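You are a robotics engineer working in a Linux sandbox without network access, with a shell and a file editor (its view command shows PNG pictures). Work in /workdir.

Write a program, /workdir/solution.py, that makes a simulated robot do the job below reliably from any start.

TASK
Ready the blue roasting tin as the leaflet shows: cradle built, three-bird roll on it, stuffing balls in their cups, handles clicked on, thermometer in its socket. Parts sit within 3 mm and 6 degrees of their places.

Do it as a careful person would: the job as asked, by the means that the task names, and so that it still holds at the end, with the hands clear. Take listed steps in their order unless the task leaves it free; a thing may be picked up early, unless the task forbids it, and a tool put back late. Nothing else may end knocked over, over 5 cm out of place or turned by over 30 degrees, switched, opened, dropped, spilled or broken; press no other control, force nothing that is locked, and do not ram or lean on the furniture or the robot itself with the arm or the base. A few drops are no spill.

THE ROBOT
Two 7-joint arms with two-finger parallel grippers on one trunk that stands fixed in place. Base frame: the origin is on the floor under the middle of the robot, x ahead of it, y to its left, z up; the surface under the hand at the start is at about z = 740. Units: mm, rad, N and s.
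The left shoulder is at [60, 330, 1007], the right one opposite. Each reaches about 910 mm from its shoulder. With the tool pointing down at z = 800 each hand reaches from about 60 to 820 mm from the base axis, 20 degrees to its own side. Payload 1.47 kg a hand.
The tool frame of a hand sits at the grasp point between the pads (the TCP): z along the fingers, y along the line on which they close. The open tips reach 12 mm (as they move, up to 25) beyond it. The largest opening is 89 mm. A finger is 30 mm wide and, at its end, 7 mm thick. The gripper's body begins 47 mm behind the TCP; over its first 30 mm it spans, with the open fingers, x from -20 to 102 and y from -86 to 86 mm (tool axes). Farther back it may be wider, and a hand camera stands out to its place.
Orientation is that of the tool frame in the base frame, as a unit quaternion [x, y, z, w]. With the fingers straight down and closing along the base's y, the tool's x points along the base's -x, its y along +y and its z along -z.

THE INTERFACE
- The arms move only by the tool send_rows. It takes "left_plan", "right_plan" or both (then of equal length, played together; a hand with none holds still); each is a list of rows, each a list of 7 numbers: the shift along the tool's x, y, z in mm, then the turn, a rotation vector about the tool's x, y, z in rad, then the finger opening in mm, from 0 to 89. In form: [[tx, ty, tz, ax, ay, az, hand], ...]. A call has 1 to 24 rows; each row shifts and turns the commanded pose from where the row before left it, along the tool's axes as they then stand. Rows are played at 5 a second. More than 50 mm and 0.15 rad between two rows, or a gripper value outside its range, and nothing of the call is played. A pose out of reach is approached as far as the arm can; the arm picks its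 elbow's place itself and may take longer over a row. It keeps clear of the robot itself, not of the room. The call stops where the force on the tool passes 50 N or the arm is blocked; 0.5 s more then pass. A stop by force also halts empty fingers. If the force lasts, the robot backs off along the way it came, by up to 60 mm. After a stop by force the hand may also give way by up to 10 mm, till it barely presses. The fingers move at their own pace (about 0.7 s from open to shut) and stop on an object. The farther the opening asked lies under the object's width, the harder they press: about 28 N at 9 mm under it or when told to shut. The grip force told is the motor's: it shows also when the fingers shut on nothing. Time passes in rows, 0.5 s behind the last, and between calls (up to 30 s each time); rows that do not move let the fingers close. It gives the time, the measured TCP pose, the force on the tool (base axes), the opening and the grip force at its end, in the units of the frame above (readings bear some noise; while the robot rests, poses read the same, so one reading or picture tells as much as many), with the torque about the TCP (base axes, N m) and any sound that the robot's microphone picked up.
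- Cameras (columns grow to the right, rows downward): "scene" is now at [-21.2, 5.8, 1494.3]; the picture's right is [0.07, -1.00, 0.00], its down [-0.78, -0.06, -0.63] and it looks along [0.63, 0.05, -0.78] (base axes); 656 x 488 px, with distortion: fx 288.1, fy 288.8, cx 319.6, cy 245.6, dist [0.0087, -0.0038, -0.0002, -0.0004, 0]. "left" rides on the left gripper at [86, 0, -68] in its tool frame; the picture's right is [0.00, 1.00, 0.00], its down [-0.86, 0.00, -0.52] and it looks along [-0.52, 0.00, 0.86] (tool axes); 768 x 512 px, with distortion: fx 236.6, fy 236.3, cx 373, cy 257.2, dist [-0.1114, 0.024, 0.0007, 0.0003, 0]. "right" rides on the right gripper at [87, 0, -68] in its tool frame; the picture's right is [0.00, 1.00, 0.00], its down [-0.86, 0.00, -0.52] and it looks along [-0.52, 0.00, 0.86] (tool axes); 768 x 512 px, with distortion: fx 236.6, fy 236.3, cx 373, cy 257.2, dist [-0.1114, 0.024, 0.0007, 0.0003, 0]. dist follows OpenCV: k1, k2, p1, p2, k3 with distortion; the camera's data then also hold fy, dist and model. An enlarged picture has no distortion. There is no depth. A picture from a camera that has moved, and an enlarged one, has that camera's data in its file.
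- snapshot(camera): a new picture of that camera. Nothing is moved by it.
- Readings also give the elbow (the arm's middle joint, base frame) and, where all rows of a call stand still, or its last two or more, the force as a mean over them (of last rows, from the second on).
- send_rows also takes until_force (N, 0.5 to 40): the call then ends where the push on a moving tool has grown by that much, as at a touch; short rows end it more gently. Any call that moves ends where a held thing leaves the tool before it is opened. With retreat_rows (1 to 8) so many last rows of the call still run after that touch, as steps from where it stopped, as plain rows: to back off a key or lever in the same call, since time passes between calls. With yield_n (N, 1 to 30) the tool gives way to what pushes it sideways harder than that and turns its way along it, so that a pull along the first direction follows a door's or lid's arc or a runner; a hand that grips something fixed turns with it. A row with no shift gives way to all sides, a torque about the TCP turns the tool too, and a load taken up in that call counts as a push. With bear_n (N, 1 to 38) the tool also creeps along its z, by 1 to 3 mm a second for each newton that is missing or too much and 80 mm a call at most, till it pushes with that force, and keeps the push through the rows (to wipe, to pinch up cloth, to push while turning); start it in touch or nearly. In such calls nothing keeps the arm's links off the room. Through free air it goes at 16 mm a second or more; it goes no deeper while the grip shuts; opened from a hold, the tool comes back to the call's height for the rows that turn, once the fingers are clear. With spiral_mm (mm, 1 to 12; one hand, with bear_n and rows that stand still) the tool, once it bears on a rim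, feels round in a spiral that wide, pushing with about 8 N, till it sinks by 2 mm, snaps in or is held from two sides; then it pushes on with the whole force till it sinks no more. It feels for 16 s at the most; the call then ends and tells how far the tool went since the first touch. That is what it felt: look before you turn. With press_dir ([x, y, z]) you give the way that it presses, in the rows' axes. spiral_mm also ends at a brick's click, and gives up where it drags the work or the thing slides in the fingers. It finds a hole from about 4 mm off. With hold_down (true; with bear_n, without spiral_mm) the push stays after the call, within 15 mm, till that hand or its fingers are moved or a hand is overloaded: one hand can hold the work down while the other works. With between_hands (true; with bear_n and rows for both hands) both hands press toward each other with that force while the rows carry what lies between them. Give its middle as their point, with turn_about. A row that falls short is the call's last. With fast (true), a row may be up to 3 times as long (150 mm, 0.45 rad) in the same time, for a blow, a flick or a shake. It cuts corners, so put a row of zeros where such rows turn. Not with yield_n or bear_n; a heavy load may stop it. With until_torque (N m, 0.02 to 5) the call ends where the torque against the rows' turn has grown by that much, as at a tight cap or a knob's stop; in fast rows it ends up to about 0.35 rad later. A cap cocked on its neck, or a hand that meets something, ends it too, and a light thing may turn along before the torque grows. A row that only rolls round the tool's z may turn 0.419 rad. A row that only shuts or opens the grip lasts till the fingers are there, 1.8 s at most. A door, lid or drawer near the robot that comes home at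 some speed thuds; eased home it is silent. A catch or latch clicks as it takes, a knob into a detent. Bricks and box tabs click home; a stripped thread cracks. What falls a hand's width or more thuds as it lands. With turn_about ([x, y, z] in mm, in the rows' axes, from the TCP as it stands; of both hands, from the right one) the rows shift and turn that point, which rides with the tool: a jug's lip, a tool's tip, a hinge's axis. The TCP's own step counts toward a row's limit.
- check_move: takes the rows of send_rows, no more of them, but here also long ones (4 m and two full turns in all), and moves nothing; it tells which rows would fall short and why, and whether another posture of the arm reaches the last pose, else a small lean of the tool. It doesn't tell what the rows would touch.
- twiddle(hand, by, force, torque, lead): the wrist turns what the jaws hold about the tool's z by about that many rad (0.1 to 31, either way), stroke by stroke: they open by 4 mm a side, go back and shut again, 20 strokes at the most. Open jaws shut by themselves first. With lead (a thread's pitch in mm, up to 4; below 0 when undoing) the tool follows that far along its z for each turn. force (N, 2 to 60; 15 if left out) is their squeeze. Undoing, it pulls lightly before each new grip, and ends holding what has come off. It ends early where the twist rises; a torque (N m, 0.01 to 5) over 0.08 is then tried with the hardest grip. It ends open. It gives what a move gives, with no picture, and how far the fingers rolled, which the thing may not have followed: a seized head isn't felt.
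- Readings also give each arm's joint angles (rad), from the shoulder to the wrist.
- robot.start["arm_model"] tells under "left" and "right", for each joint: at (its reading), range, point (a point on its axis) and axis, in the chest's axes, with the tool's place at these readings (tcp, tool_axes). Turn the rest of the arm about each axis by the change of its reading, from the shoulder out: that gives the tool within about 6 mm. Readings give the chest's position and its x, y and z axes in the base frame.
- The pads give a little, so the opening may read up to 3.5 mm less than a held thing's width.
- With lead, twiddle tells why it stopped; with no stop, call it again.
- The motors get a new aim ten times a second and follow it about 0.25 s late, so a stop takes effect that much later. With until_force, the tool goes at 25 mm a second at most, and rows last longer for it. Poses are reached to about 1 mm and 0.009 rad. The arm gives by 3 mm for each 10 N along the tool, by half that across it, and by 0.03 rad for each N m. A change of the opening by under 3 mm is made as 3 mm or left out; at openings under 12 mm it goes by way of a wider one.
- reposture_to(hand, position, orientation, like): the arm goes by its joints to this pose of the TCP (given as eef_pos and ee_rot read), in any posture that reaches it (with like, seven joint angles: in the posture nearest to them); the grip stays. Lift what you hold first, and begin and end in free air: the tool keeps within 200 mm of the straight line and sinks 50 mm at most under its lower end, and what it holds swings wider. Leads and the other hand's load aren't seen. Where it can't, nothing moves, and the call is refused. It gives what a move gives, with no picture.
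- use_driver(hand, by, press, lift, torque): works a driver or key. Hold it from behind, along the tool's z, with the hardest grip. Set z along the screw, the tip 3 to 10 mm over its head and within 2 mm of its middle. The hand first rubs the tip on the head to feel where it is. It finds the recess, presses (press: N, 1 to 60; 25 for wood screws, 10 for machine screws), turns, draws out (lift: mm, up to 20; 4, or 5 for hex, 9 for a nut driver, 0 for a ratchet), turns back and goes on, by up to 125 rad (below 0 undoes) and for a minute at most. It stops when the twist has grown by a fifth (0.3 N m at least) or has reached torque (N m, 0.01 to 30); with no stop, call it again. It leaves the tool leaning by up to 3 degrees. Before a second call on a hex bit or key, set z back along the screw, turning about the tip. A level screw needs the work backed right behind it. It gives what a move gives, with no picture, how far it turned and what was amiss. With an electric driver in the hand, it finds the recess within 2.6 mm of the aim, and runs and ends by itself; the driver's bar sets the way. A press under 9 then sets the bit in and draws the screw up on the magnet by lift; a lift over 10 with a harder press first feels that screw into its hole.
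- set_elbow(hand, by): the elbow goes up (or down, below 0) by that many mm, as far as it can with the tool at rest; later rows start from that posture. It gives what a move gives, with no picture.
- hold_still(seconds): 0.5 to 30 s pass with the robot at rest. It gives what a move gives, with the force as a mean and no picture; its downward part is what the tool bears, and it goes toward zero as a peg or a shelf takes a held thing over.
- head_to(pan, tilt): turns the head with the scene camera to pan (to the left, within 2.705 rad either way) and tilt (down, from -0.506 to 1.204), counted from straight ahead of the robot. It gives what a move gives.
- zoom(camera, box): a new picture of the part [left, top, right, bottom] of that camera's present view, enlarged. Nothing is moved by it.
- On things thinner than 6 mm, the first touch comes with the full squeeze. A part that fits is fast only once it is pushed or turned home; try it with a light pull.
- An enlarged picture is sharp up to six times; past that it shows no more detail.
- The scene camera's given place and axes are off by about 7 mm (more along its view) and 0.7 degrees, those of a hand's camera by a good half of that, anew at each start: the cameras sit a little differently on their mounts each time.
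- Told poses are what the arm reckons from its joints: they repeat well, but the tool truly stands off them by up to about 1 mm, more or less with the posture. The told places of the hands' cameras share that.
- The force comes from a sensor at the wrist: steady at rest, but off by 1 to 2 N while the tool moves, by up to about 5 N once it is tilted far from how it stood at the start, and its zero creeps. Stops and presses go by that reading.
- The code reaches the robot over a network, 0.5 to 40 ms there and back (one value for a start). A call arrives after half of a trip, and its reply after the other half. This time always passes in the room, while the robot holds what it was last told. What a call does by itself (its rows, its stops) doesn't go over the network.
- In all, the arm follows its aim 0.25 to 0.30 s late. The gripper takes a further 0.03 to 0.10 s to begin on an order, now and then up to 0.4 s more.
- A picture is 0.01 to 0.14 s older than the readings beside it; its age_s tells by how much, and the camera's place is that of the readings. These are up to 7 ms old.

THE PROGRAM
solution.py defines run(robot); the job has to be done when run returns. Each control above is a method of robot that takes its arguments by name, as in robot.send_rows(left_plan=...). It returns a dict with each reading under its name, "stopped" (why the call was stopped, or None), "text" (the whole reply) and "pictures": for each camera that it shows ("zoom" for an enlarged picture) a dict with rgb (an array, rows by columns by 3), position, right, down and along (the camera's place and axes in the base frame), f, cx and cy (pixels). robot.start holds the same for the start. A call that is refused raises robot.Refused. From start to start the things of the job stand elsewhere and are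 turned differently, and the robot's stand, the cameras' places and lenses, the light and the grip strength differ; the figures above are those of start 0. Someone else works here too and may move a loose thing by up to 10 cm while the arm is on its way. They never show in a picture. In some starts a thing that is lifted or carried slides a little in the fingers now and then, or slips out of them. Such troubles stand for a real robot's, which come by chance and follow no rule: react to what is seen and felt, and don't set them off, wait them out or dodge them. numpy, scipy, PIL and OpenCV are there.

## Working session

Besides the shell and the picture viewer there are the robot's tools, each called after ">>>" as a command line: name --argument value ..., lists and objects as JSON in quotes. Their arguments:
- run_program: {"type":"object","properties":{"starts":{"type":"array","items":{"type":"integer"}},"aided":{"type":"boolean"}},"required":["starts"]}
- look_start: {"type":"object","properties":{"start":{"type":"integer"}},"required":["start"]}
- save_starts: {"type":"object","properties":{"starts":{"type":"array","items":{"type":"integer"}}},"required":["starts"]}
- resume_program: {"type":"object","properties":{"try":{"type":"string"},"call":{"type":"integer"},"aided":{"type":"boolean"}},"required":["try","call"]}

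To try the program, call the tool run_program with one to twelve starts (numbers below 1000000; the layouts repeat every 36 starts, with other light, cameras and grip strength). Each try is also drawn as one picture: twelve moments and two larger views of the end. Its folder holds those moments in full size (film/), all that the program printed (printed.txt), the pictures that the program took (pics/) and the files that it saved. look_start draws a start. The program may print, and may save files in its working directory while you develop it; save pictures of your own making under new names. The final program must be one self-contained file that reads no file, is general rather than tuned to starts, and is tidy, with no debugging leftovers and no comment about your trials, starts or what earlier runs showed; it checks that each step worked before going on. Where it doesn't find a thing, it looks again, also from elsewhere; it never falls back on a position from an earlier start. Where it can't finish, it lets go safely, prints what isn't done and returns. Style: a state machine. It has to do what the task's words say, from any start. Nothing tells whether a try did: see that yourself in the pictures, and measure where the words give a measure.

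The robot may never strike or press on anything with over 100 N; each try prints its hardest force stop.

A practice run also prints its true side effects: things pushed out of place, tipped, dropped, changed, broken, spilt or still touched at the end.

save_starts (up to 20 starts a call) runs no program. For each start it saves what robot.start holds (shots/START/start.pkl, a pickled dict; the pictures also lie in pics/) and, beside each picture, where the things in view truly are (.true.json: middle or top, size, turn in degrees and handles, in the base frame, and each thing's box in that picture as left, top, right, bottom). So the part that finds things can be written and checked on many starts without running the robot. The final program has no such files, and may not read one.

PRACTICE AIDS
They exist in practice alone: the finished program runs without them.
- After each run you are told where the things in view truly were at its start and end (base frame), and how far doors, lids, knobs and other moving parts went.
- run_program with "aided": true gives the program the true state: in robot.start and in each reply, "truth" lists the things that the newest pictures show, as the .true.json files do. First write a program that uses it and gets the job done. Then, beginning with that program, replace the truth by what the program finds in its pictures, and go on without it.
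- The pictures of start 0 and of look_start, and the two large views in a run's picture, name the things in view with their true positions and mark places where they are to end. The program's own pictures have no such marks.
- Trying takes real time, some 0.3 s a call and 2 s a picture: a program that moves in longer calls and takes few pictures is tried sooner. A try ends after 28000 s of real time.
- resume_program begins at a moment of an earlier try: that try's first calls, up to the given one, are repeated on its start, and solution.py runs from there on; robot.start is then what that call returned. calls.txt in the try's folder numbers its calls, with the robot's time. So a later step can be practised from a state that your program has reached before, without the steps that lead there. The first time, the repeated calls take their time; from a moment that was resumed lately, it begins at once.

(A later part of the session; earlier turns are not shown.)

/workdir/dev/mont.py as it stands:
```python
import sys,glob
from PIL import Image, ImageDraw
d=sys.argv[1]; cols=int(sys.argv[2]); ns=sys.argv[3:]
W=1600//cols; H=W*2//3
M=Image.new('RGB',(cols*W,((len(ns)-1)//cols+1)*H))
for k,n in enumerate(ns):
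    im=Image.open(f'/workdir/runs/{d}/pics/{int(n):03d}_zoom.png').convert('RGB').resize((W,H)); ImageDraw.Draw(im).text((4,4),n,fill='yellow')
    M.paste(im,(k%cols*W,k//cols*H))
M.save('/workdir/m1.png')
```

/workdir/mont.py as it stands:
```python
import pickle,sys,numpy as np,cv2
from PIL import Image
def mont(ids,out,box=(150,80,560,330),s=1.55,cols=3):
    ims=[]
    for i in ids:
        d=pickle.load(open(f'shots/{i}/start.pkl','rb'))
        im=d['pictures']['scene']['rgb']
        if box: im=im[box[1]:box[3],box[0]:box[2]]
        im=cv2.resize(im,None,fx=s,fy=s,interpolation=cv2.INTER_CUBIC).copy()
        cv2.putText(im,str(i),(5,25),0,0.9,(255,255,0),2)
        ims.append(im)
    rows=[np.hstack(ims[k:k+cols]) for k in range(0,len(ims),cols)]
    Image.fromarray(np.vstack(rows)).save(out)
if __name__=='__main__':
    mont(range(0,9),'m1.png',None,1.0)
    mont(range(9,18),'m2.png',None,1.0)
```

View /workdir/m1.png

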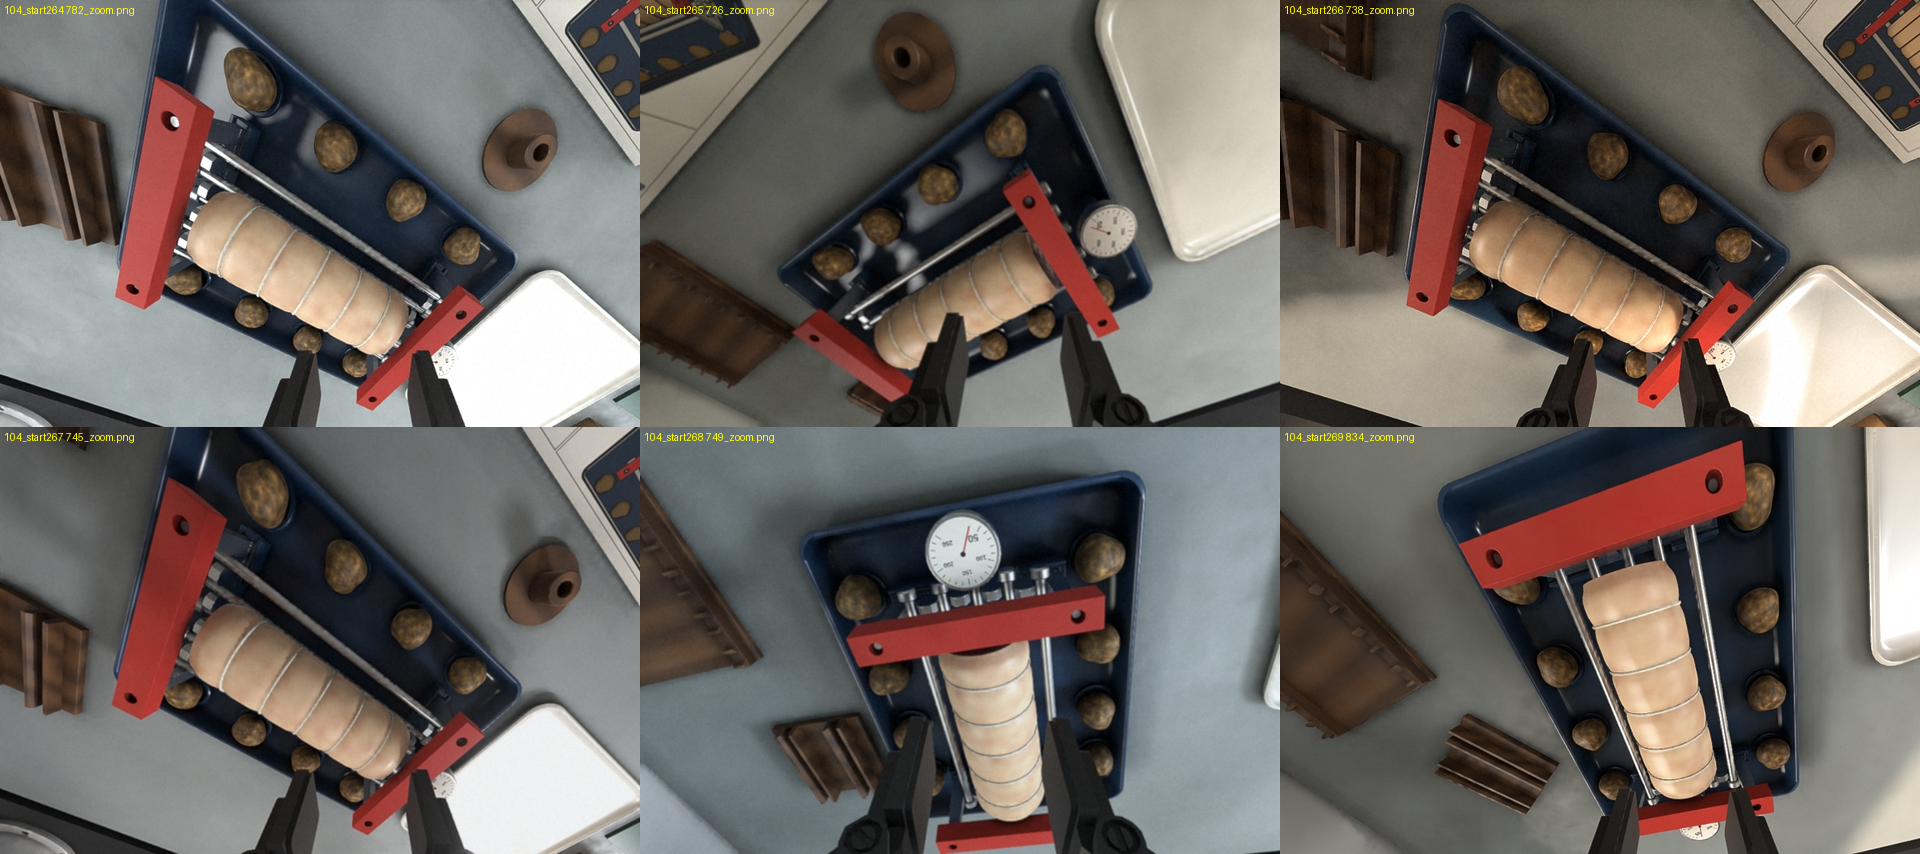

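View /workdir/m2.png

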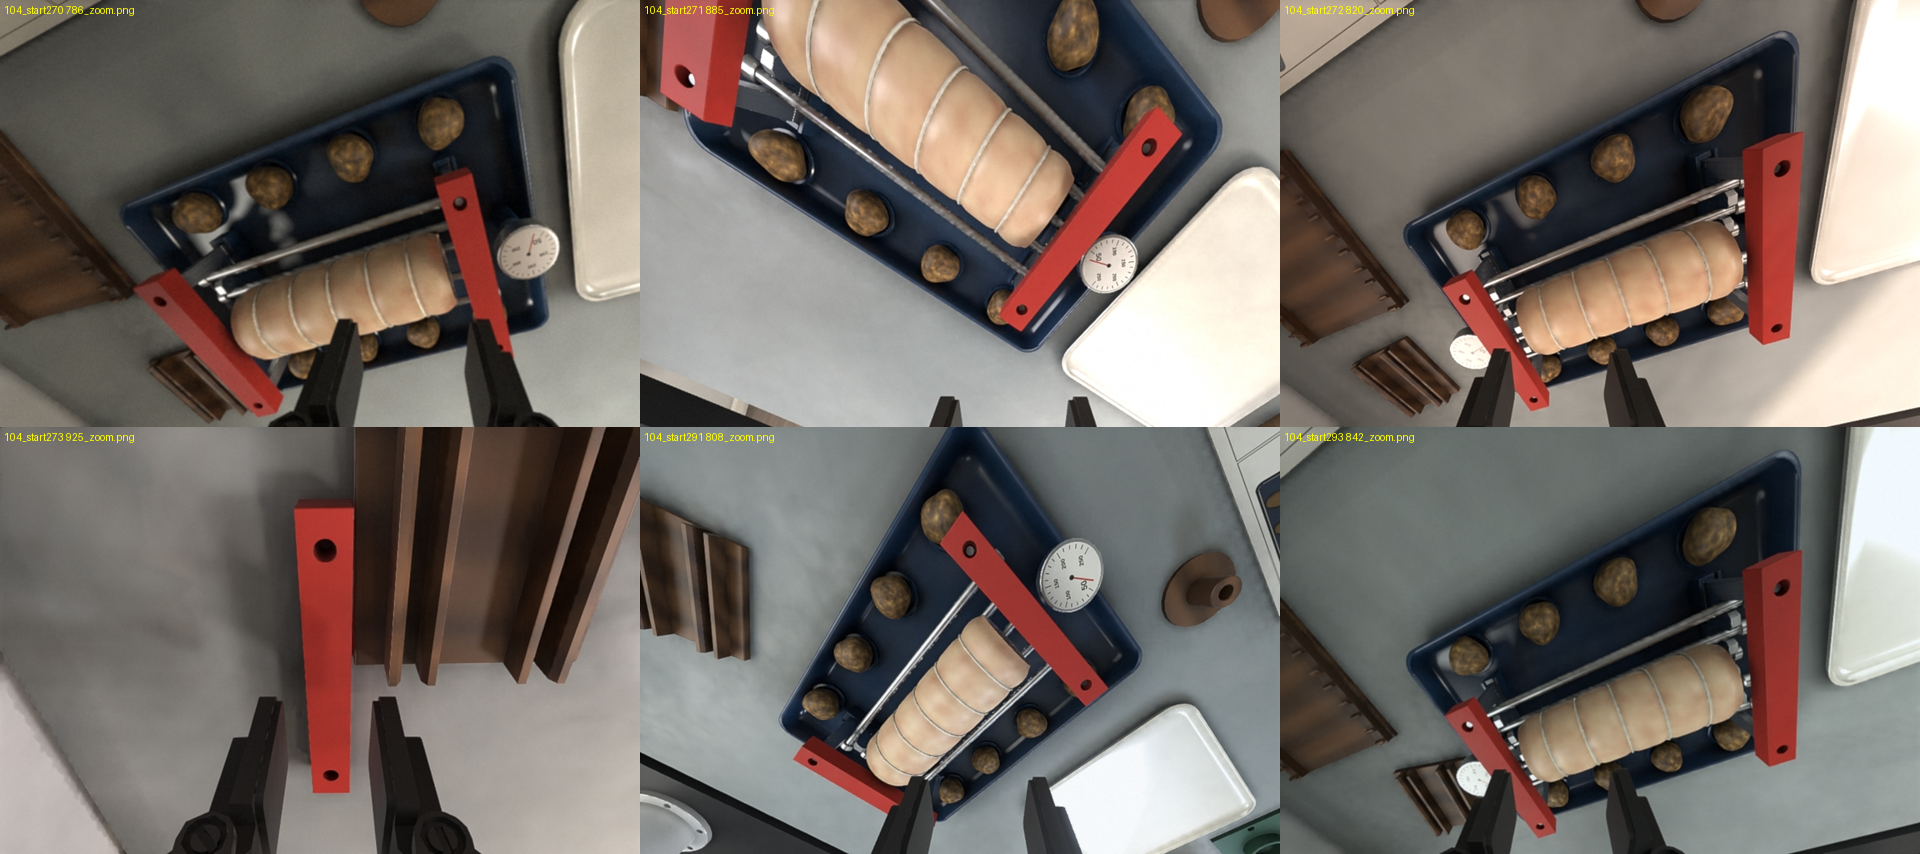

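```bash
cd /workdir && sed -n 1,255p src/70_plan.py
```

```text
# ---------------------------------------------------------------- choosing grips and paths

HOVER, LEAST_ROOM = 70.0, 0.6


@dataclass(eq=False)
class Move:
    """One hand takes a thing with the tool at pick, and lets go of it with the tool at put.

    place is None where the thing is only shifted, and grip too where the fingers, open by opening, only drag it.
    stopover holds the pose on the table that the thing is shifted to, if one is planned."""

    hand: Hand
    thing: Thing
    grip: Grip
    opening: float
    pick: np.ndarray
    put: np.ndarray
    place: Place = None
    stopover: tuple = ()


def backed(T, by=HOVER):
    return T @ shift(0, 0, -by)


class Options:
    """Tool poses for one end of a move, by grip, site and twin. The room round one is checked once it is a favourite.

    The fingers open by spread beyond the grip's width, and the tool needs room to rise by lift.
    ease widens the arm's limits."""

    def __init__(self, hand, holds, sites, clutter_at, spread, lift=50, ease=0.0):
        self.hand, self.holds, self.clutter_at, self.spread, self.lift = hand, holds, clutter_at, spread, lift
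        self.poses = poses = sites @ np.array([grip.pose for grip in holds])[:, None, None]
        lean = np.degrees(np.arccos(np.clip(-poses[..., 2, 2], -1, 1)))
        heights = sites[..., 2, 3] - sites[..., 2, 3].min(-1, keepdims=True)
        self.costs = np.where(lean < 62, 0.03 * lean + 0.5 * heights, np.inf)
        for variants in (poses, backed(poses), raised(poses, lift)):
            able = np.isfinite(self.costs)
            self.costs[able] += strain(hand.side, variants[able], ease) / 3
        for T in hand.failures:
            self.costs += 6 * (np.abs(poses - T).max(-2) @ [25, 25, 25, 1] < 9)
        self.checked = np.zeros(self.costs.shape, bool)

    def best(self):
        return self.costs.reshape(len(self.costs), -1).min(1)

    def favourite(self, k):
        return (k, *np.unravel_index(self.costs[k].argmin(), self.costs.shape[1:]))

    def settled(self, k):
        """Whether the favourite with grip k has been checked before; checks it otherwise."""
        index = self.favourite(k)
        if self.checked[index]:
            return True
        T, clutter, shut, room = self.poses[index], self.clutter_at(index[1]), self.holds[k].width, 12.0
        wide, risen = shut + self.spread, raised(T, self.lift)
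        for pose, gap in ((T, wide), (T, shut), (backed(T, 20), wide), (backed(T), wide),
                          (raised(T, 0.4 * self.lift), shut), (risen, shut)):
            room = clutter.round_hand(pose, gap, room) if room > LEAST_ROOM else room
        for pose in (T, backed(T), risen):
            room = min(room, clutter.round_arm(self.hand.side, pose) / 2) if room > LEAST_ROOM else room
        self.costs[index] += 6 / room - 6 / 12 if room > LEAST_ROOM else np.inf
        self.checked[index] = True
        return False


def best_pair(pairs):
    """The easiest pick and put with the same grip, from pairs of Options (one pair a hand, the first preferred).

    Returns the hand, the grip, the site's number and the two poses; None if there are none."""
    holds = pairs[0][0].holds
    extras = np.add.outer(0.7 * np.arange(len(pairs)), [grip.cost for grip in holds])
    totals = np.array([picks.best() + puts.best() for picks, puts in pairs]) + extras
    while np.isfinite(totals.min()):
        choice, k = np.unravel_index(totals.argmin(), totals.shape)
        picks, puts = pairs[choice]
        if all(options.settled(k) for options in sorted((puts, picks), key=lambda options: options.costs.size)):
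            pick = picks.favourite(k)
            return picks.hand, holds[k], pick[1], picks.poses[pick], puts.poses[puts.favourite(k)]
        totals[choice, k] = picks.costs[k].min() + puts.costs[k].min() + extras[choice, k]
    return None


def plan_move(world, hands, things, goals, rough=False):
    """The easiest way to take one of the things to one of the goal poses, or None."""
    kind = things[0].kind
    holds = [grip for grip in kind.grips if rough or not grip.rough]
    starts = np.array([thing.pose for thing in things])[:, None] @ np.array(kind.twins)
    round_thing = functools.cache(lambda k: world.clutter(things[k]))
    round_goal = world.clutter(things[0] if len(things) == 1 else None)
    found = best_pair([(Options(hand, holds, starts, round_thing, kind.margin),
                        Options(hand, holds, np.array(goals)[None], lambda _: round_goal, kind.slack))
                       for hand in hands])
    if found is None:
        return None
    hand, grip, site, pick, put = found
    return Move(hand, things[site], grip, grip.width + kind.margin, pick, put, stopover=(put @ inverse(grip.pose),))


def plan_put(world, hand, width, goals):
    """The best of the goal poses for the thing that the hand holds, or None."""
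    held, clutter = world.held, world.clutter()
    puts = Options(hand, [Grip(inverse(held.pose), width)], np.array(goals)[None], lambda _: clutter, held.kind.slack,
                   ease=0.08)
    while np.isfinite(puts.best()[0]):
        if puts.settled(0):
            return goals[puts.favourite(0)[2]]
    return None


def seats(world, place):
    """All the poses in which a part may be let go of at its place."""
    twins = place.kind.twins
    if place.kind is BALL:
        twins = [raised(T, by) for T in spins(Z, (90, 98, 82), HALF_TURNS) for by in (0, 5, 9)]
    return world.tin.pose @ raised(place.pose, place.drop) @ np.array(twins)


def free_spots(world, without=None):
    """Spots on the free table in front of the robot, the handiest first."""
    xs, ys = np.arange(max(world.bounds()[0][0] + 60, 300), 640, 20), np.arange(-300, 400, 20)
    spots = np.array([spot for spot in itertools.product(xs, ys) if world.floor((*spot, 0)) == TABLE])
    spots = spots[cKDTree(world.clutter(without).points[:, :2]).query(spots)[0] > 45]
    return spots[np.argsort(np.linalg.norm((spots - [400, 0]) * [1, 1.3], axis=1))]


def rest_spots(world, thing, lay, count=14):
    """Poses in which the thing could be laid down on the free table in that way."""
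    kind, low = thing.kind, world.bounds()[0]
    taken, chosen, poses = cKDTree(world.clutter(thing).points[:, :2]), [], []
    yaws = np.arange(0, 360 if lay[2, 2] < 0.9 else kind.period or 1, 30)
    for spot in free_spots(world, thing):
        if len(chosen) < count and all(np.linalg.norm(spot - other) > 50 for other in chosen):
            turned = [flat(*spot, TABLE, yaw) @ lay for yaw in yaws]
            turned = [T for T in turned if taken.query(carry(T, kind.shape.skin[::5])[:, :2])[0].min() > 25
                      and carry(T, kind.shape.skin)[:, 0].min() > low[0] + 25]
            chosen, poses = chosen + [spot] * bool(turned), poses + turned
    return poses


def plan_relay(world, hands, things, goals):
    """A move to a spot on the table from which the goals are reached: at once, or by way of the kind's earlier lays.

    The spots that best suit the move onward are tried first, then those that best suit the move there."""
    kind, twins = things[0].kind, np.array(things[0].kind.twins)
    for remove, lay in enumerate(kind.lays):
        stops, reached = [Thing(kind, T) for T in rest_spots(world, things[0], lay)], []
        for onward_first in [True] * 4 + [False] * 3:
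            if not (stops and len(goals)):
                break
            if onward_first:
                onward = plan_move(world, world.hands, stops, goals, rough=remove > 0)
                move = onward and plan_move(world, hands, things, onward.thing.pose @ twins, rough=True)
                stop = onward and onward.thing
            else:
                poses = np.concatenate([stop.pose @ twins for stop in stops])
                move = plan_move(world, hands, things, poses, rough=True)
                stop = move and stops[np.abs(poses - move.stopover[0]).max((1, 2)).argmin() // len(twins)]
                onward = move and plan_move(world, world.hands, [stop], goals, rough=remove > 0)
            if move and onward:
                return move
            if not stop:
                break
            reached += list(stop.pose @ twins) if onward else []
            stops.remove(stop)
        goals = reached
    return None


@functools.cache
def hooks():
    """Poses of the shut fingers just behind a handle, down at the floor or only over its upper edge.

    The origin is on the floor, and x points into the handle's side."""
    outline, poses = Shape(1.5), []
    for (low, high), k in itertools.product(finger_boxes(0)[:3], (1, -1)):
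        outline.box(low * [1, k, 1], high * [1, k, 1], edges=True)
    for lean, bearing, yaw in itertools.product((5, 16, 27, 36, 44, 51), range(0, 360, 30), range(0, 360, 30)):
        T = tool_pose((0, 0, 0), yaw, lean * turn(Z, bearing)[:2, 0])
        for height, play in ((2.5, 3), (9, 1.5)):
            points = carry(T, outline.points)
            lowest = points[:, 2].min()
            points = points[points[:, 2] < lowest + 16 - height]
            front = points[points[:, 0] > points[:, 0].max() - 1.5]
            if front[:, 2].min() < lowest + 3 or np.ptp(points[:, 0]) < 50:
                pose = shift(-play - points[:, 0].max(), -front[:, 1].mean(), height - lowest) @ T
                cost = 0.05 * (20 - np.ptp(front[:, 1])) + 0.03 * np.ptp(points[:, 0]) + 0.2 * height
                poses.append(Grip(pose, 0, cost))
    return poses


def pushed(thing, contact, step):
    """Where a thing on the floor goes when a point of it is pushed along by a short step."""
    lever = contact - thing.pose[:3, 3]
    spread = thing.kind.shape.skin.var(0).sum()
    angle = np.degrees(np.cross(lever, step)[2] / (spread + lever[:2] @ lever[:2]))
    return Thing(thing.kind, flat(*contact + step, angle) @ shift(*-contact) @ thing.pose)


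def shoves(world, thing):
    """For each spot on a handle's sides and ends: its pose, the poses it could be pushed to, and what each gains."""
    clutter, spot = world.clutter(thing), free_spots(world)[0]
    base = flat(*thing.pose[:2, 3], world.floor(thing.pose[:3, 3]), yaw_of(thing.pose))
    faces = [flat(along, -9, 0, 90) for along in (0, 25, -25, 52, -52)] + [shift(-66)]
    least, tall = min(clutter.gap_to(thing.skin) - 0.5, 4), cKDTree(clutter.tall[:, :2])

    def remoteness(thing):
        headroom = min(tall.query(thing.pose[:2, 3])[0], 70)
        distance = np.linalg.norm(thing.skin[:, :2] - spot, axis=1).mean()
        return distance - 2 * min(clutter.gap_to(thing.skin), 12) - 1.5 * headroom

    for face in (base @ twin @ face for twin in HALF_TURNS for face in faces):
        ends, gains = [], []
        for skew in (0, 20, -20):
            step, moved = 10 * (face @ turn(Z, skew))[:3, 0], thing
            for count in range(1, 9):
                moved = pushed(moved, face[:3, 3] + (count - 1) * step, step)
                if clutter.gap_to(moved.skin) < least or apart(moved.pose, thing.pose)[1] > 35:
                    break
                gain = remoteness(thing) - remoteness(moved)
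                if gain > 4:
                    ends, gains = ends + [shift(*(count + 0.3) * step) @ face], gains + [gain]
        if ends:
            yield face, np.array(ends), np.array(gains)


def plan_drag(world, hands, things):
    """A move that sets the shut fingers against one of the handles and brings it toward free room, or None."""
    choices = [(thing, *shove) for thing in things for shove in shoves(world, thing)]
    for thing, face, ends, gains in sorted(choices, key=lambda choice: -choice[-1].max()):
        clutter = world.clutter(thing)
        pairs = [[Options(hand, hooks(), sites, lambda _: clutter, 0, 0) for sites in (face[None, None], ends[None])]
                 for hand in hands]
        for _, puts in pairs:
            puts.costs -= 0.08 * gains
        found = best_pair(pairs)
        if found:
            hand, _, _, pick, put = found
            if clutter.round(hand.side, (pick + put) / 2, 0) > LEAST_ROOM:
                return Move(hand, thing, None, 0, pick, put)
    return None


def plan_step(world, hands, things, place):
    """A move straight to the place, or else one that makes such a move possible."""
    goals = seats(world, place)
    move = plan_move(world, hands, things, goals)
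    if move:
        move.place, move.stopover = place, ()
    move = move or plan_relay(world, hands, things, goals)
    return move or (plan_drag(world, hands, things) if place.kind is HANDLE else None)
```

```bash
cd /workdir && python3 dev/mont.py 104_start273 3 827 829 831 852 854 856 899 901 903 && grep -n -i "stand\|lumps" src/*.py | cut -c1-200
```

```text
src/25_parts.py:69:def stand_shape():
src/27_kinds.py:110:FINGERS, IN_STAND = fingers_shape(), shift(0, 0, 68)
src/27_kinds.py:126:STAND = Kind("stand", stand_shape(), {"brown": [np.eye(4)]}, 0, "brown", 0.5)
src/27_kinds.py:163:                   tumbles=[IN_STAND, shift(0, 0, 6.7) @ turn(Y, 180), shift(0, 0, 25) @ turn(Y, 125)])
src/30_picture.py:11:    """An enlarged, undistorted picture. screens are solids (base frame) that may stand in the way."""
src/35_find.py:103:    def lumps(self):
src/35_find.py:173:    """The mount of the camera that saw the targets, and how far each of them stands off its expected pose.
src/50_hand.py:14:        The place told with a picture stands a little off the arm's readings, so the one derived from these is kept."""
src/50_hand.py:50:    rest is out of the head's view of the table. The arm gets there by its joints from gate, where the upper arm stands
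src/50_hand.py:52:    fingers truly stand in the told tool frame, and bias is how far off this arm reckons the tin."""
src/60_world.py:10:    doubts are finds that a close look did not bear out. sightings counts close looks at the tin where it now stands."""
src/60_world.py:15:        self.tin = self.tray = self.stand = self.held = None
src/60_world.py:17:        self.lumps, self.cached, self.sightings = np.zeros((0, 3)), (None, None), 0
src/60_world.py:42:        fixed = self.room, *self.leaflets, *self.racks.values(), self.tin, self.tray, self.stand
src/60_world.py:47:        state = (len(self.lumps), *(thing.pose.tobytes() for thing in things))
src/60_world.py:49:            self.cached = state, Clutter(np.concatenate([self.lumps] + [thing.skin for thing in things]))
src/60_world.py:74:        """Tells the pictures what may stand between them and the thing."""
src/60_world.py:159:        self.stand = self.stand or next(iter(self.hunt(view, STAND)), None)
src/60_world.py:160:        if self.stand:
src/60_world.py:161:            view.cover(self.stand)
src/60_world.py:171:        lumps = view.lumps()
src/60_world.py:172:        self.lumps = lumps[lumps[:, 0] > self.bounds()[0][0]]
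src/60_world.py:176:            suspects += [Thing(THERMOMETER, self.stand.pose @ IN_STAND)] if self.stand else []
src/60_world.py:236:            self.lumps = self.lumps[cKDTree(thing.skin[:, :2]).query(self.lumps[:, :2])[0] > 25]
src/80_job.py:179:        """Corrects the mounts of all cameras by their views of the tin, and measures where the side wall stands."""
src/80_job.py:464:        """A handle's goal, set over the pegs of its frame as they stand: a frame can lean in its slot."""
```

View /workdir/m1.png

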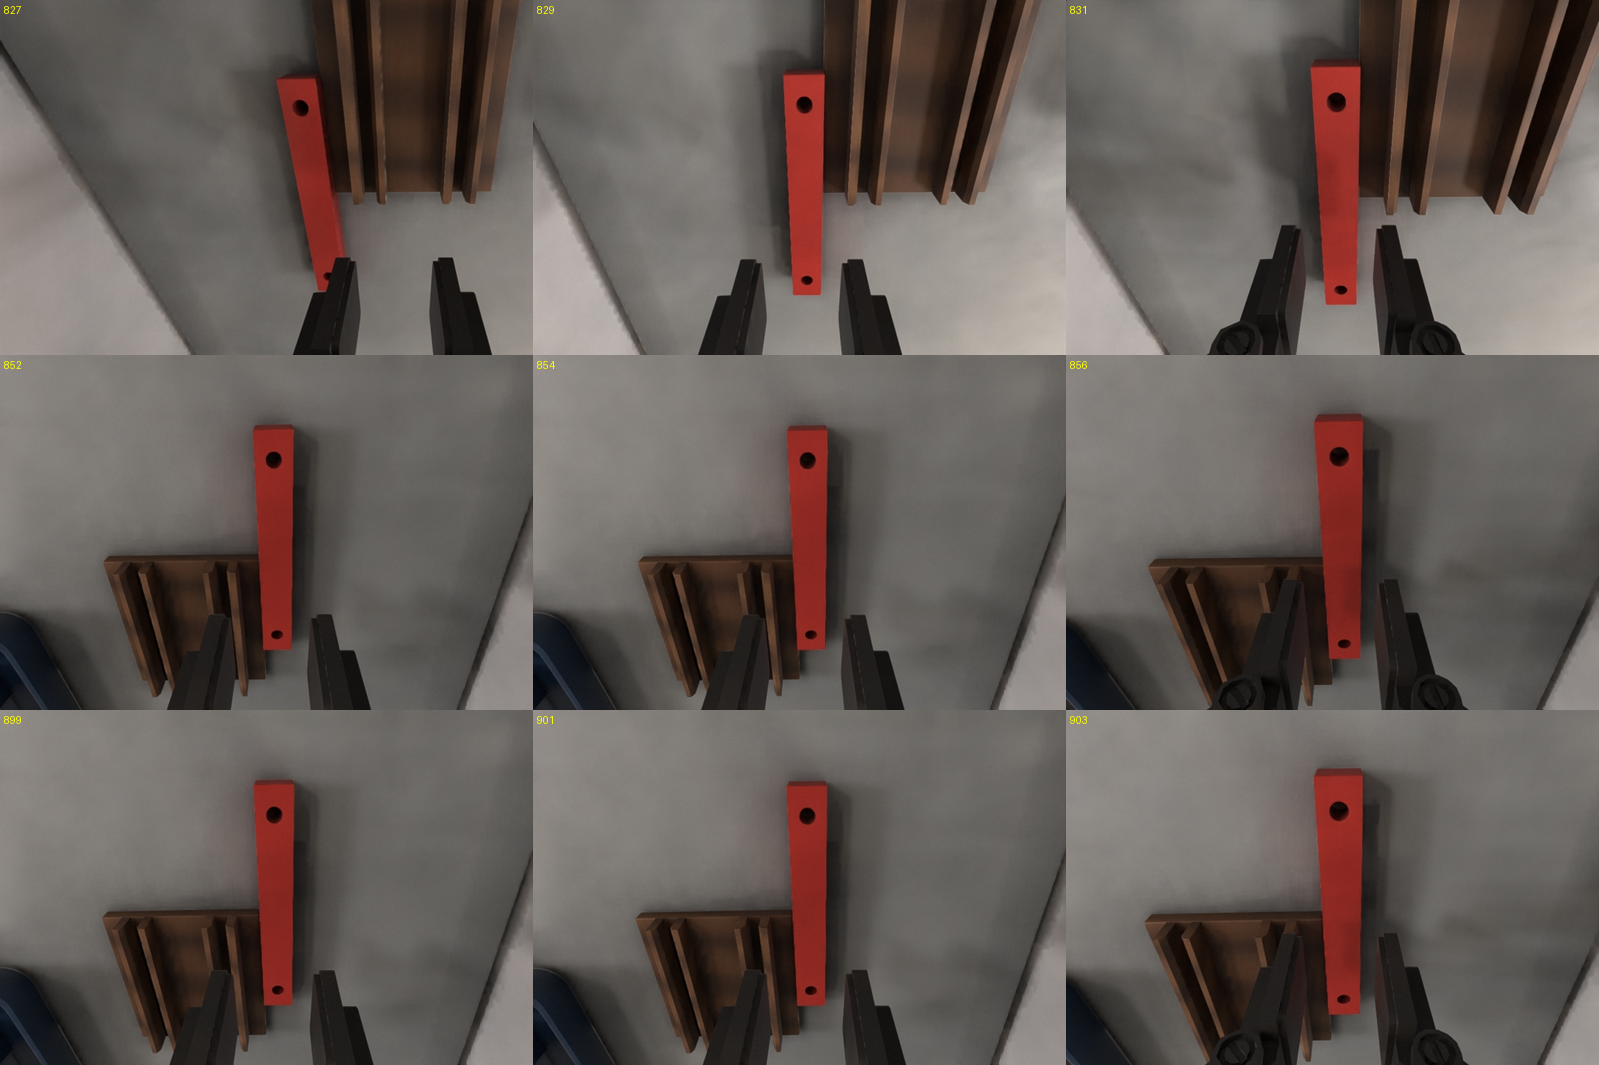

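```bash
cd /workdir && sed -n 1,260p src/60_world.py; grep -n "def frame_rack\|def rack\|rack" src/25_parts.py src/27_kinds.py
```

```text
# ---------------------------------------------------------------- what is known about the table

class Setback(Exception):
    """A step didn't work out."""


class World:
    """Poses are in the base frame, but that of the held part is in the tool frame.

    doubts are finds that a close look did not bear out. sightings counts close looks at the tin where it now stands."""

    def __init__(self, hands=()):
        self.hands, self.steps = hands, leaflet_steps()
        self.room = Thing(ROOM, flat(230, 570, TABLE, 0))
        self.tin = self.tray = self.stand = self.held = None
        self.leaflets, self.racks, self.loose, self.doubts = [], {}, [], []
        self.lumps, self.cached, self.sightings = np.zeros((0, 3)), (None, None), 0

    @property
    def places(self):
        return [place for step in self.steps for place in step]

    @property
    def placed(self):
        return [place.part for place in self.places if place.part]

    def due(self):
        """The next place to fill: of the empty ones in the first unfinished step, the hardest to reach."""
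        def distance(place):
            return min(np.linalg.norm((self.tin.pose @ place.pose)[:3, 3] - shoulder(side)) for side in (1, -1))

        empty = ([place for place in step if not place.part] for step in self.steps)
        return max(next(filter(None, empty), []), key=distance, default=None)

    def missing(self, kind):
        return kind.count - sum(thing.kind is kind for thing in (*self.placed, *self.loose, self.held) if thing)

    def mistakes(self):
        return [thing for thing in self.doubts if sum(overlap(thing, other) for other in self.doubts) > 1]

    def things(self, without=None):
        fixed = self.room, *self.leaflets, *self.racks.values(), self.tin, self.tray, self.stand
        return [thing for thing in (*fixed, *self.placed, *self.loose) if thing and thing is not without]

    def clutter(self, without=None):
        things = self.things(without)
        state = (len(self.lumps), *(thing.pose.tobytes() for thing in things))
        if state != self.cached[0]:
            self.cached = state, Clutter(np.concatenate([self.lumps] + [thing.skin for thing in things]))
        return self.cached[1]

    def bounds(self):
        """The corners of the part of the table on which the kit may lie."""
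        return self.room.pose[:2, 3] + [10, -980], self.room.pose[:2, 3] + [770, -10]

    def in_tin(self, point):
        return (np.abs(carry(inverse(self.tin.pose), point)[:2]) < (148, 108)).all()

    def floor(self, point):
        on_tray = self.tray and (np.abs(carry(inverse(self.tray.pose), point)[:2]) < 116).all()
        return TABLE + TIN_FLOOR * bool(on_tray or self.in_tin(point))

    def move_tin(self, T):
        self.tin.pose = flat(*T[:2, 3], TABLE, yaw_of(T))
        for place in self.places:
            if place.part:
                place.part.pose = self.tin.pose @ place.pose

    def install(self, thing, place):
        self.loose.remove(thing)
        place.part, thing.pose = thing, self.tin.pose @ place.pose

    def shade(self, pictures, thing):
        """Tells the pictures what may stand between them and the thing."""
        near = [other for other in self.things(thing) if np.linalg.norm(other.pose[:3, 3] - thing.pose[:3, 3]) < 290]
        for picture in pictures:
            picture.screens = [*picture.fingers, *(solid for other in near for solid in other.solids)]
            if self.held and picture.fingers and thing.kind not in (self.held.kind, self.held.kind.squashed):
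                picture.screens += list(self.held.kind.shape.solids_at(picture.tool @ self.held.pose))

    def fit(self, pictures, thing, *spans, moves=()):
        """The thing's pose by close pictures, or None if they don't bear it out.

        A later span, or the thing after one of the moves, has to fit clearly better."""
        kind, best, needed, seen = thing.kind, None, -np.inf, False
        self.shade(pictures, thing)
        for way, span in itertools.product((np.eye(4), *moves), spans):
            span = (np.reshape(span, (2, 3)) @ np.abs(way[:3, :3]).round()).ravel()
            T, proof = kind.locate(pictures, thing.pose @ way, span)
            log("  fit", kind.name, pv(T), "moved", untwist(inverse(thing.pose) @ T), "proof", proof)  #dev
            _FITS.append((kind.name, [p.number for p in pictures], [p.pose for p in pictures], T, proof))  #dev
            seen = seen or proof > kind.proof
            if proof > needed:
                best, needed = T, proof + 0.07
        return best if seen else None

    def find_room(self, picture, span):
        T, proof = locate([picture], ROOM.shape, self.room.pose, [span, span, 0, 0, 0, 0], 1.0)
        log("room", pv(T), proof)  #dev
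        if proof < 0.2:
            raise Setback("the table's edges are not in sight")
        return T

    def find_leaflets(self, view):
        T, proof = locate([view.picture], LEAFLET.shape, self.room.pose @ shift(608, -430), [100, 100, 0, 0, 0, 3], 1.5)
        log("leaflet", pv(T), proof)  #dev
        if proof < 0.4:
            raise Setback("the leaflet is not in sight")
        self.leaflets = [Thing(LEAFLET, T), Thing(LEAFLET, T @ shift(-12, -715))]

    def find_tin(self, view):
        if self.tin and self.in_view(view, self.tin, 1.5):
            return
        found = view.hunt(TIN, *self.bounds(), wipe=False)
        if not found:
            raise Setback("the tin is not in sight")
        ends, self.sightings = [found[0].pose @ flip for flip in HALF_TURNS], 0
        if self.placed:
            self.move_tin(min(ends, key=lambda T: apart(T, self.tin.pose)[1]))
        else:
            self.tin = Thing(TIN, max(ends, key=lambda T: support([view.picture], TIN.shape, T)))
        log("tin", pv(self.tin.pose))  #dev

    def share_shown(self, pictures, thing):
        """How much of the thing's outline is in these pictures and not hidden by something else."""
        def count(framed):
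            return sum(len(picture.outline(thing.kind.shape, thing.pose, framed=framed)[0]) for picture in pictures)

        self.shade(pictures, thing)
        shown = count(True)
        for picture in pictures:
            picture.screens = []
        return shown / max(count(False), 1)

    def in_view(self, view, thing, share):
        """Whether the view shows the thing about where it is thought to be, with that share of the usual proof."""
        self.shade([view.whole], thing)
        proof = locate([view.whole], thing.kind.shape, thing.pose, level_span(thing.pose, 5, 0), 1.0)[1]
        log("  in view", thing.kind.name, pv(thing.pose), proof)  #dev
        return bool(proof > share * thing.kind.proof)

    def forget_absent(self, view):
        self.loose = [thing for thing in self.loose
                      if self.share_shown([view.whole], thing) < 0.5 or self.in_view(view, thing, 0.7)]

    def hunt(self, view, kind, count=1):
        things = view.hunt(kind, *self.bounds(), count, self.loose + self.mistakes()) if count > 0 else []
        for thing in things:
            height = thing.pose[2, 3] + self.floor(thing.pose[:3, 3]) - TABLE
            thing.pose[:3, 3] = view.picture.at_height(view.picture.project(thing.pose[:3, 3]), height)
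            log("  found", kind.name, pv(thing.pose))  #dev
        return things

    def find_parts(self, view):
        """Adds the loose parts that the view shows clearly to the known ones. Returns those that need a close look."""
        for thing in (*self.leaflets, self.tin, *self.placed, *self.loose):
            view.cover(thing)
        self.tray = self.tray or next(iter(view.hunt(TRAY, *self.bounds(), wipe=False)), None)
        self.stand = self.stand or next(iter(self.hunt(view, STAND)), None)
        if self.stand:
            view.cover(self.stand)
        for kind in (ROLL, BALL, HANDLE):
            self.loose += self.hunt(view, kind, self.missing(kind))
        for kind, rack in RACKS.items():
            for row in self.hunt(view, rack.row, self.missing(kind) // kind.count):
                self.racks[kind] = Thing(rack.kind, row.pose)
                self.loose += [Thing(kind, row.pose @ slot) for slot in rack.slots]
        suspects = [thing for kind in RACKS for thing in self.hunt(view, kind, self.missing(kind))]
        for thing in filter(None, (self.tray, *self.racks.values())):
            view.cover(thing)
        lumps = view.lumps()
        self.lumps = lumps[lumps[:, 0] > self.bounds()[0][0]]
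        view.wipe(morph(view.masks["tinted"] | view.masks["brown"], cv2.MORPH_DILATE, 9))
        if self.missing(THERMOMETER):
            suspects += self.hunt(view, THERMOMETER, 2)
            suspects += [Thing(THERMOMETER, self.stand.pose @ IN_STAND)] if self.stand else []
        return suspects

    def verify(self, pictures, place, tolerance):
        """Measures a part against its place. One that is off counts as loose again, and one that isn't seen as lost."""
        thing = place.part
        spans = [[6, 6, 1, 0, 0, 0]] if thing.kind is BALL else [[6, 6, 0, 0, 0, 3], [6, 6, 6, 3, 3, 3]]
        T = self.fit(pictures, thing, *spans)
        log("placed", thing.kind.name, None if T is None else untwist(inverse(thing.pose) @ T))  #dev
        if T is not None:
            if np.linalg.norm((T - thing.pose)[:3, 3] * [1, 1, 0.6]) < tolerance + thing.kind.leeway:
                return True
            thing.pose = T
            self.loose.append(thing)
        place.part = None
        return False

    def verify_shown(self, pictures, kinds, tolerance):
        for place in self.places:
            if place.part and place.kind in kinds and self.share_shown(pictures, place.part) > 0.65:
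                self.verify(pictures, place, tolerance)

    def adopt(self):
        """Counts loose parts as placed that already sit in a place of the present step."""
        step = next((step for step in self.steps if not all(place.part for place in step)), [])
        for place, thing in itertools.product(step, self.loose):
            if not place.part and thing.kind is place.kind and thing.kind is not HANDLE and thing in self.loose:
                twins = self.tin.pose @ place.pose @ np.array(place.kind.twins)
                if any(distance < 1.5 and angle < 8 for distance, angle in (apart(T, thing.pose) for T in twins)):
                    self.install(thing, place)

    def take_stock(self, pictures):
        """Checks the known parts against close pictures; those that have gone count as missing."""
        for thing in list(self.loose):
            if self.share_shown(pictures, thing) > 0.65:
                T = self.fit(pictures, thing, level_span(thing.pose, 6, 4, 2, 1), level_span(thing.pose, 14, 9, 3, 3))
                if T is None:
                    self.loose.remove(thing)
                else:
                    thing.pose = T

    def could_lie(self, thing):
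        """Whether the thing would rest on the table or on something known, rather than be sunk in or float."""
        lowest, (low, high) = thing.skin[:, 2].min() - TABLE, self.bounds()
        if (thing.pose[:2, 3] < low - 10).any() or (thing.pose[:2, 3] > high + 10).any():
            return False
        return -4 < lowest < 8 or (lowest > 0 and self.clutter().gap_to(thing.skin) < 6)

    def find_strays(self, pictures, kind, point, reach, certainty):
        """Adds the missing parts of a kind that the pictures show for certain within reach of point.

        A part that shows right at the point, where it was suspected, needs less proof. Returns the likely ones."""
        while self.missing(kind):
            found = strays(self, pictures, kind, point, reach)
            log("strays", kind.name, [(pv(t.pose), round(float(p), 2)) for t, p in found[:4]])  #dev
            if not found or found[0][1] < certainty - 0.14 * (np.linalg.norm(found[0][0].pose[:3, 3] - point) < 4):
                return [thing for thing, proof in found[:2] if proof > kind.proof]
            thing = found[0][0]
            _FITS.append((kind.name, [p.number for p in pictures], [p.pose for p in pictures], thing.pose, found[0][1]))  #dev
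            self.loose.append(thing)
            self.lumps = self.lumps[cKDTree(thing.skin[:, :2]).query(self.lumps[:, :2])[0] > 25]
        return []


def best_find(finds):
    return max(finds, key=lambda find: find[1])


def strays(world, pictures, kind, point, reach):
    """Things of a kind that account for what the known things leave unexplained, with their proof, the best first."""
    known, leads = world.things(), []
    rests = [T for some in kind.rests.values() for T in some] + list(kind.tumbles)
    for picture in pictures:
        picture.screens = [*picture.fingers, *(solid for board in world.leaflets for solid in board.solids)]
        view = Overview(from_above([picture], point - reach - 130, point + reach + 130))
        view.picture.screens = picture.screens
        view.picture = view.picture.without(known)
        for board in world.leaflets:
            view.cover(board)
        leads += view.leads(kind, kind.colour or "edges", rests, point[:2] - reach, point[:2] + reach, True)[:15]
    views, tried, found = [picture.without(known) for picture in pictures], [], []
    for _, T in sorted(leads, key=lambda lead: -lead[0]):
        if len(tried) < 14 and not any(np.less(apart(T, other), (10, 15)).all() for other in tried):
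            tried.append(T)
            T, proof = best_find(kind.locate(views, T, level_span(T, *span), 1.0)
src/25_parts.py:97:def rack_shape(half, rail, height):
src/27_kinds.py:127:FRAME = Kind("frame", frame_shape(), {"rack": [shift(0, 0, 8)]}, 180, proof=0.36, count=2, twins=HALF_TURNS,
src/27_kinds.py:131:ROD = Kind("rod", rod_shape(), {"rack": [shift(0, 0, 19.5)], "lines": [shift(0, 0, 6)]}, 180, proof=0.28, count=5,
src/27_kinds.py:168:    """The rack in which all the parts of a kind lie side by side: its own kind, their kind as one row, their slots."""
src/27_kinds.py:171:        self.kind, row = Kind("rack", shape, {}, 180), Shape()
src/27_kinds.py:172:        self.slots = [slot @ kind.rests["rack"][0] for slot in slots]
src/27_kinds.py:175:        self.row = Kind(kind.name + "s", row, {"rack": [np.eye(4)]}, 180, proof=kind.proof)
src/27_kinds.py:178:RACKS = {FRAME: Rack(FRAME, rack_shape((45, 50), (17, 31), 21), [shift(x) for x in (-24, 24)]),
src/27_kinds.py:179:         ROD: Rack(ROD, rack_shape((70, 77), (55, 65), 24), [shift(0, y) for y in range(-64, 65, 32)])}
```

```bash
cd /workdir && sed -n 1,175p src/27_kinds.py
```

```text
def fingertips(gap):
    """How far the fingertips reach beyond the tool's origin at an opening."""
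    return np.sqrt(55 ** 2 - (gap / 2 - 9) ** 2) - 30


@dataclass(eq=False)
class Grip:
    """A pose of the tool in a thing's frame, and how wide it leaves the thing. A rough grip only serves to shift it.

    The fingers go deeper by sink unless they touch the floor first: their rounded ends squeeze a thin thing out."""

    pose: np.ndarray
    width: float
    cost: float = 0.0
    rough: bool = False
    sink: float = 0.0


@dataclass(eq=False)
class Kind:
    """A sort of thing.

    rests: the ways it lies on a floor at z = 0, under the sign by which it is then first noticed.
    period: the turn on the floor after which it looks the same.
    proof: the least support in the pictures that counts as seen.
    twins: moves that leave it the same.
    margin, bite, slack: the fingers come that much wider than a grip's width, shut that far under it, let go that wide.
    squeeze: the light grip force that food is held with.
    squashed: how it looks in the fingers, if they change it.
    sidestep: leads from one close look at it to the next (tool axes).
    tumbles: more ways it may lie after a fall.
    lays: the ways it is laid down on the table between two moves, the handiest first; its last rest if none are given.
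    alike: moves after which it looks much the same from above.
    leeway: how much farther than usual it may seem off its place, where it is hard to measure or its seat holds it."""

    name: str
    shape: Shape
    rests: dict
    period: float
    colour: str = ""
    proof: float = 0.4
    count: int = 1
    twins: list = ()
    grips: list = ()
    margin: float = 10.0
    bite: float = 10.0
    slack: float = 10.0
    squeeze: float = None
    squashed: "Kind" = None
    spin_axis: int = None
    sidestep: tuple = (0, 45, 0)
    tumbles: list = ()
    lays: list = ()
    alike: list = ()
    leeway: float = 0.0

    def __post_init__(self):
        self.lays = self.lays or [T for some in self.rests.values() for T in some][-1:]

    def locate(self, pictures, T, span, grain=0.7):
        span = np.array(span, float)
        if self is BALL:
            return locate_ball(pictures, T, span)
        if self.spin_axis is not None:
            span[3 + self.spin_axis] = 0
        return locate(pictures, self.shape, T, span, grain)


@dataclass(eq=False)
class Thing:
    kind: Kind
    pose: np.ndarray

    @property
    def skin(self):
        return carry(self.pose, self.kind.shape.skin)

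    @property
    def solids(self):
        return self.kind.shape.solids_at(self.pose)


def grips(width, depth, pitches=(0,), rolls=(0,), offsets=(0,), alongs=(0,), at=np.eye(4), cost=0.0, rough=False,
          sink=0.0):
    """Grips from above that close along y, the fingertips depth beyond the point at.

    alongs move that point along the thing's x, and offsets move the fingers along the tool's."""
    reach = depth - fingertips(width)
    return [Grip(at @ shift(along) @ turn(X, 180) @ turn(Y, pitch) @ turn(X, roll) @ shift(offset, 0, reach),
                 width, cost + 0.03 * abs(offset + along) + 0.01 * abs(roll), rough, sink)
            for pitch, roll, offset, along in itertools.product(pitches, rolls, offsets, alongs)]


def spins(axis, angles, flips=(np.eye(4),)):
    return [turn(axis, angle) @ flip for angle in angles for flip in flips]


def tilted(*heights_and_tilts):
    return [shift(0, 0, z) @ turn(Y, tilt) for z, tilt in heights_and_tilts]


def handle_grips(pitch, roll):
    """Rough grips all along a handle, with the lowest corner of the open fingers just over the floor."""
    slope = np.abs((turn(Y, pitch) @ turn(X, roll))[2, :3])
    return grips(18, min((6 - slope[:2] @ (15, 21)) / slope[2], 0), (pitch,), (roll,), alongs=(0, 28, -28, 52, -52),
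                 at=shift(pitch / 3), cost=0.02 * abs(pitch) + 0.05 * abs(roll), rough=True, sink=2)


HANDLE_SLANTS = [*itertools.product((0, 20, -20, 35, -35), (0, 10, -10)), (50, 0), (-50, 0), (0, 17), (0, -17)]
FINGERS, IN_STAND = fingers_shape(), shift(0, 0, 68)
ON_RIM, ON_TIP = shift(0, 0, 19.4) @ turn(Y, 90), shift(0, 0, 20.5) @ turn(Y, 74.7)
FACE_UP, ABOUT_TO_FALL_FACE_UP = shift(0, 0, 7.5), shift(0, 0, 13) @ turn(X, 40)
POST_GRIPS = [grip for y, k, (pitch, z, offset, depth) in itertools.product((52.3, -52.3), (1, -1), (
    (0, 62, 0, 4), (25, 66, 0, 8), (45, 63, -15, 3), (55, 64, -15, 2.6), (80, 66, 0, -0.5), (100, 66, 0, -0.5),
    (120, 56, 15, 2.4), (135, 56, 15, 3)))
    for grip in grips(11, depth, (k * pitch,), offsets=(k * offset,), at=shift(0, y, z), rough=True, sink=2)]
EDGE_GRIPS = [grip for k in (1, -1) for grip in
              grips(42.3, 2, at=shift(0, 0, 21.1) @ turn(Y, 90 * k) @ turn(Z, 90), cost=1.0, rough=True, sink=2)]
STEM_GRIPS = [grip for pitch, z in ((45, -51), (30, -39), (15, -31), (15, -42), (0, -25), (0, -37), (-15, -26),
                                    (-15, -38), (-30, -28), (-30, -40), (-45, -32), (-45, -48), (-60, -50))
              for grip in grips(8, 5, (pitch,), (0, 12, -12), at=shift(0, 0, z) @ turn(Y, 90), cost=1.0, rough=True)]
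ROOM = Kind("table", room_shape(), {}, 360)
LEAFLET = Kind("leaflet", leaflet_shape(), {}, 360)
TIN = Kind("tin", tin_shape(), {"blue": [np.eye(4)]}, 180, "blue", 0.3)
TRAY = Kind("tray", tray_shape(), {"white": [np.eye(4)]}, 90, "white")
STAND = Kind("stand", stand_shape(), {"brown": [np.eye(4)]}, 0, "brown", 0.5)
FRAME = Kind("frame", frame_shape(), {"rack": [shift(0, 0, 8)]}, 180, proof=0.36, count=2, twins=HALF_TURNS,
             grips=grips(6, 0, (0, 8, 16, -8, -16), at=flat(0, 0, 19, 90)) + POST_GRIPS + EDGE_GRIPS,
             margin=14, slack=14, lays=[np.eye(4), shift(0, 0, 3) @ turn(Y, 90)],
             tumbles=tilted((1, 0), (3, 25), (3, 50), (3, 70), (3.5, 90), (22, 104)))
ROD = Kind("rod", rod_shape(), {"rack": [shift(0, 0, 19.5)], "lines": [shift(0, 0, 6)]}, 180, proof=0.28, count=5,
           twins=spins(X, range(-30, 31, 5), HALF_TURNS),
           grips=grips(6.5, 7, (0, 10, -10), sink=1.5) + grips(6.5, 4.5, (0, 10, -10, 20, -20), cost=2.0, sink=3)
           + grips(6.5, 4.5, (0, 15, -15), alongs=(20, -20, 40, -40, 60, -60), rough=True, sink=3)
           + grips(6.5, 2, (10, -10), alongs=(0, 40, -40), cost=3.0, rough=True, sink=3),
           margin=9, slack=9, spin_axis=0, tumbles=tilted((40, 0), (28, 12), (28, -12)))
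ROLL = Kind("roll", roll_shape(), {"meat": [shift(0, 0, 28.3)]}, 180, "meat", 0.3,
            twins=spins(X, range(-20, 21, 5), HALF_TURNS),
            grips=grips(46.5, 11) + grips(46.5, 10.3, (10, -10), cost=0.5) + grips(46.5, 9.5, (20, -20), cost=1.5),
            margin=24, bite=1.5, slack=15, squeeze=4.3, spin_axis=0, leeway=1.2, tumbles=[shift(0, 0, 60)],
            alike=[shift(27.4 * strings) for strings in (1, -1, 2, -2)],
            squashed=Kind("squashed roll", squashed_roll_shape(), {}, 180, proof=0.3, spin_axis=0))
BALL = Kind("ball", Sphere(15.5), {"crust": [shift(0, 0, 15.3)]}, 0, "crust", 0.45, count=8,
            twins=spins(Z, range(0, 360, 15)),
            grips=grips(31, 5, (0, 4, 7, 10, 16, 23, 30, -10), (0, 8, -8), (0, 4, -4))
            + grips(31, 3.5, (0, 4, 7, 10, 20), (15, -15, 21, -21), (0, 4), cost=0.5)
            + grips(31, 5, (38,), rough=True) + grips(31, 3.5, (45, 50, 55), rough=True),
            margin=11, bite=2.6, slack=6, squeeze=2.3, sidestep=(-70, 0, 0), leeway=1.0, tumbles=[shift(0, 0, 50)])
HANDLE = Kind("handle", handle_shape(), {"red": [FACE_UP]}, 180, "red", 0.5, count=2, twins=HALF_TURNS,
              grips=grips(18, 0, (0, 10, -10, 20, -20)) + grips(15, -2.5, (0, 8, -8), at=turn(X, 90), rough=True)
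              + [grip for pitch, roll in HANDLE_SLANTS for grip in handle_grips(pitch, roll)],
              slack=5, leeway=np.inf, lays=[FACE_UP, ABOUT_TO_FALL_FACE_UP], alike=[turn(X, 90)],
              tumbles=[shift(0, 0, 9) @ turn(X, 90), *tilted((45, 0), (25, 15), (25, -15))])
THERMOMETER = Kind("thermometer", thermometer_shape(), {"corners": [ON_RIM, ON_TIP]}, 360, proof=0.28,
                   twins=spins(Z, range(0, 360, 10)),
                   grips=grips(39, 6, (0, 10, 20, 30))
                   + grips(39, 7, (-22, -30, -38, -45, -52), offsets=(0, 6), cost=0.5)
                   + grips(39, 7, (36, 42, 48), offsets=(0, -6, 6), cost=0.5)
                   + grips(39, 5, (60, -60, 75, -75, 90, -90, 105, -105, 120, -120), rough=True)
                   + grips(13, -7, offsets=(0, 5, -5, 9, -9), at=turn(X, 90), rough=True)
                   + STEM_GRIPS,
                   margin=11, slack=5, spin_axis=2, leeway=1.5, lays=[ON_TIP, ON_RIM],
                   tumbles=[IN_STAND, shift(0, 0, 6.7) @ turn(Y, 180), shift(0, 0, 25) @ turn(Y, 125)])
PARTS = FRAME, ROD, ROLL, BALL, HANDLE, THERMOMETER


class Rack:
    """The rack in which all the parts of a kind lie side by side: its own kind, their kind as one row, their slots."""

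    def __init__(self, kind, shape, slots):
        self.kind, row = Kind("rack", shape, {}, 180), Shape()
        self.slots = [slot @ kind.rests["rack"][0] for slot in slots]
        for slot in self.slots:
            row.add(kind.shape, slot)
        self.row = Kind(kind.name + "s", row, {"rack": [np.eye(4)]}, 180, proof=kind.proof)
```

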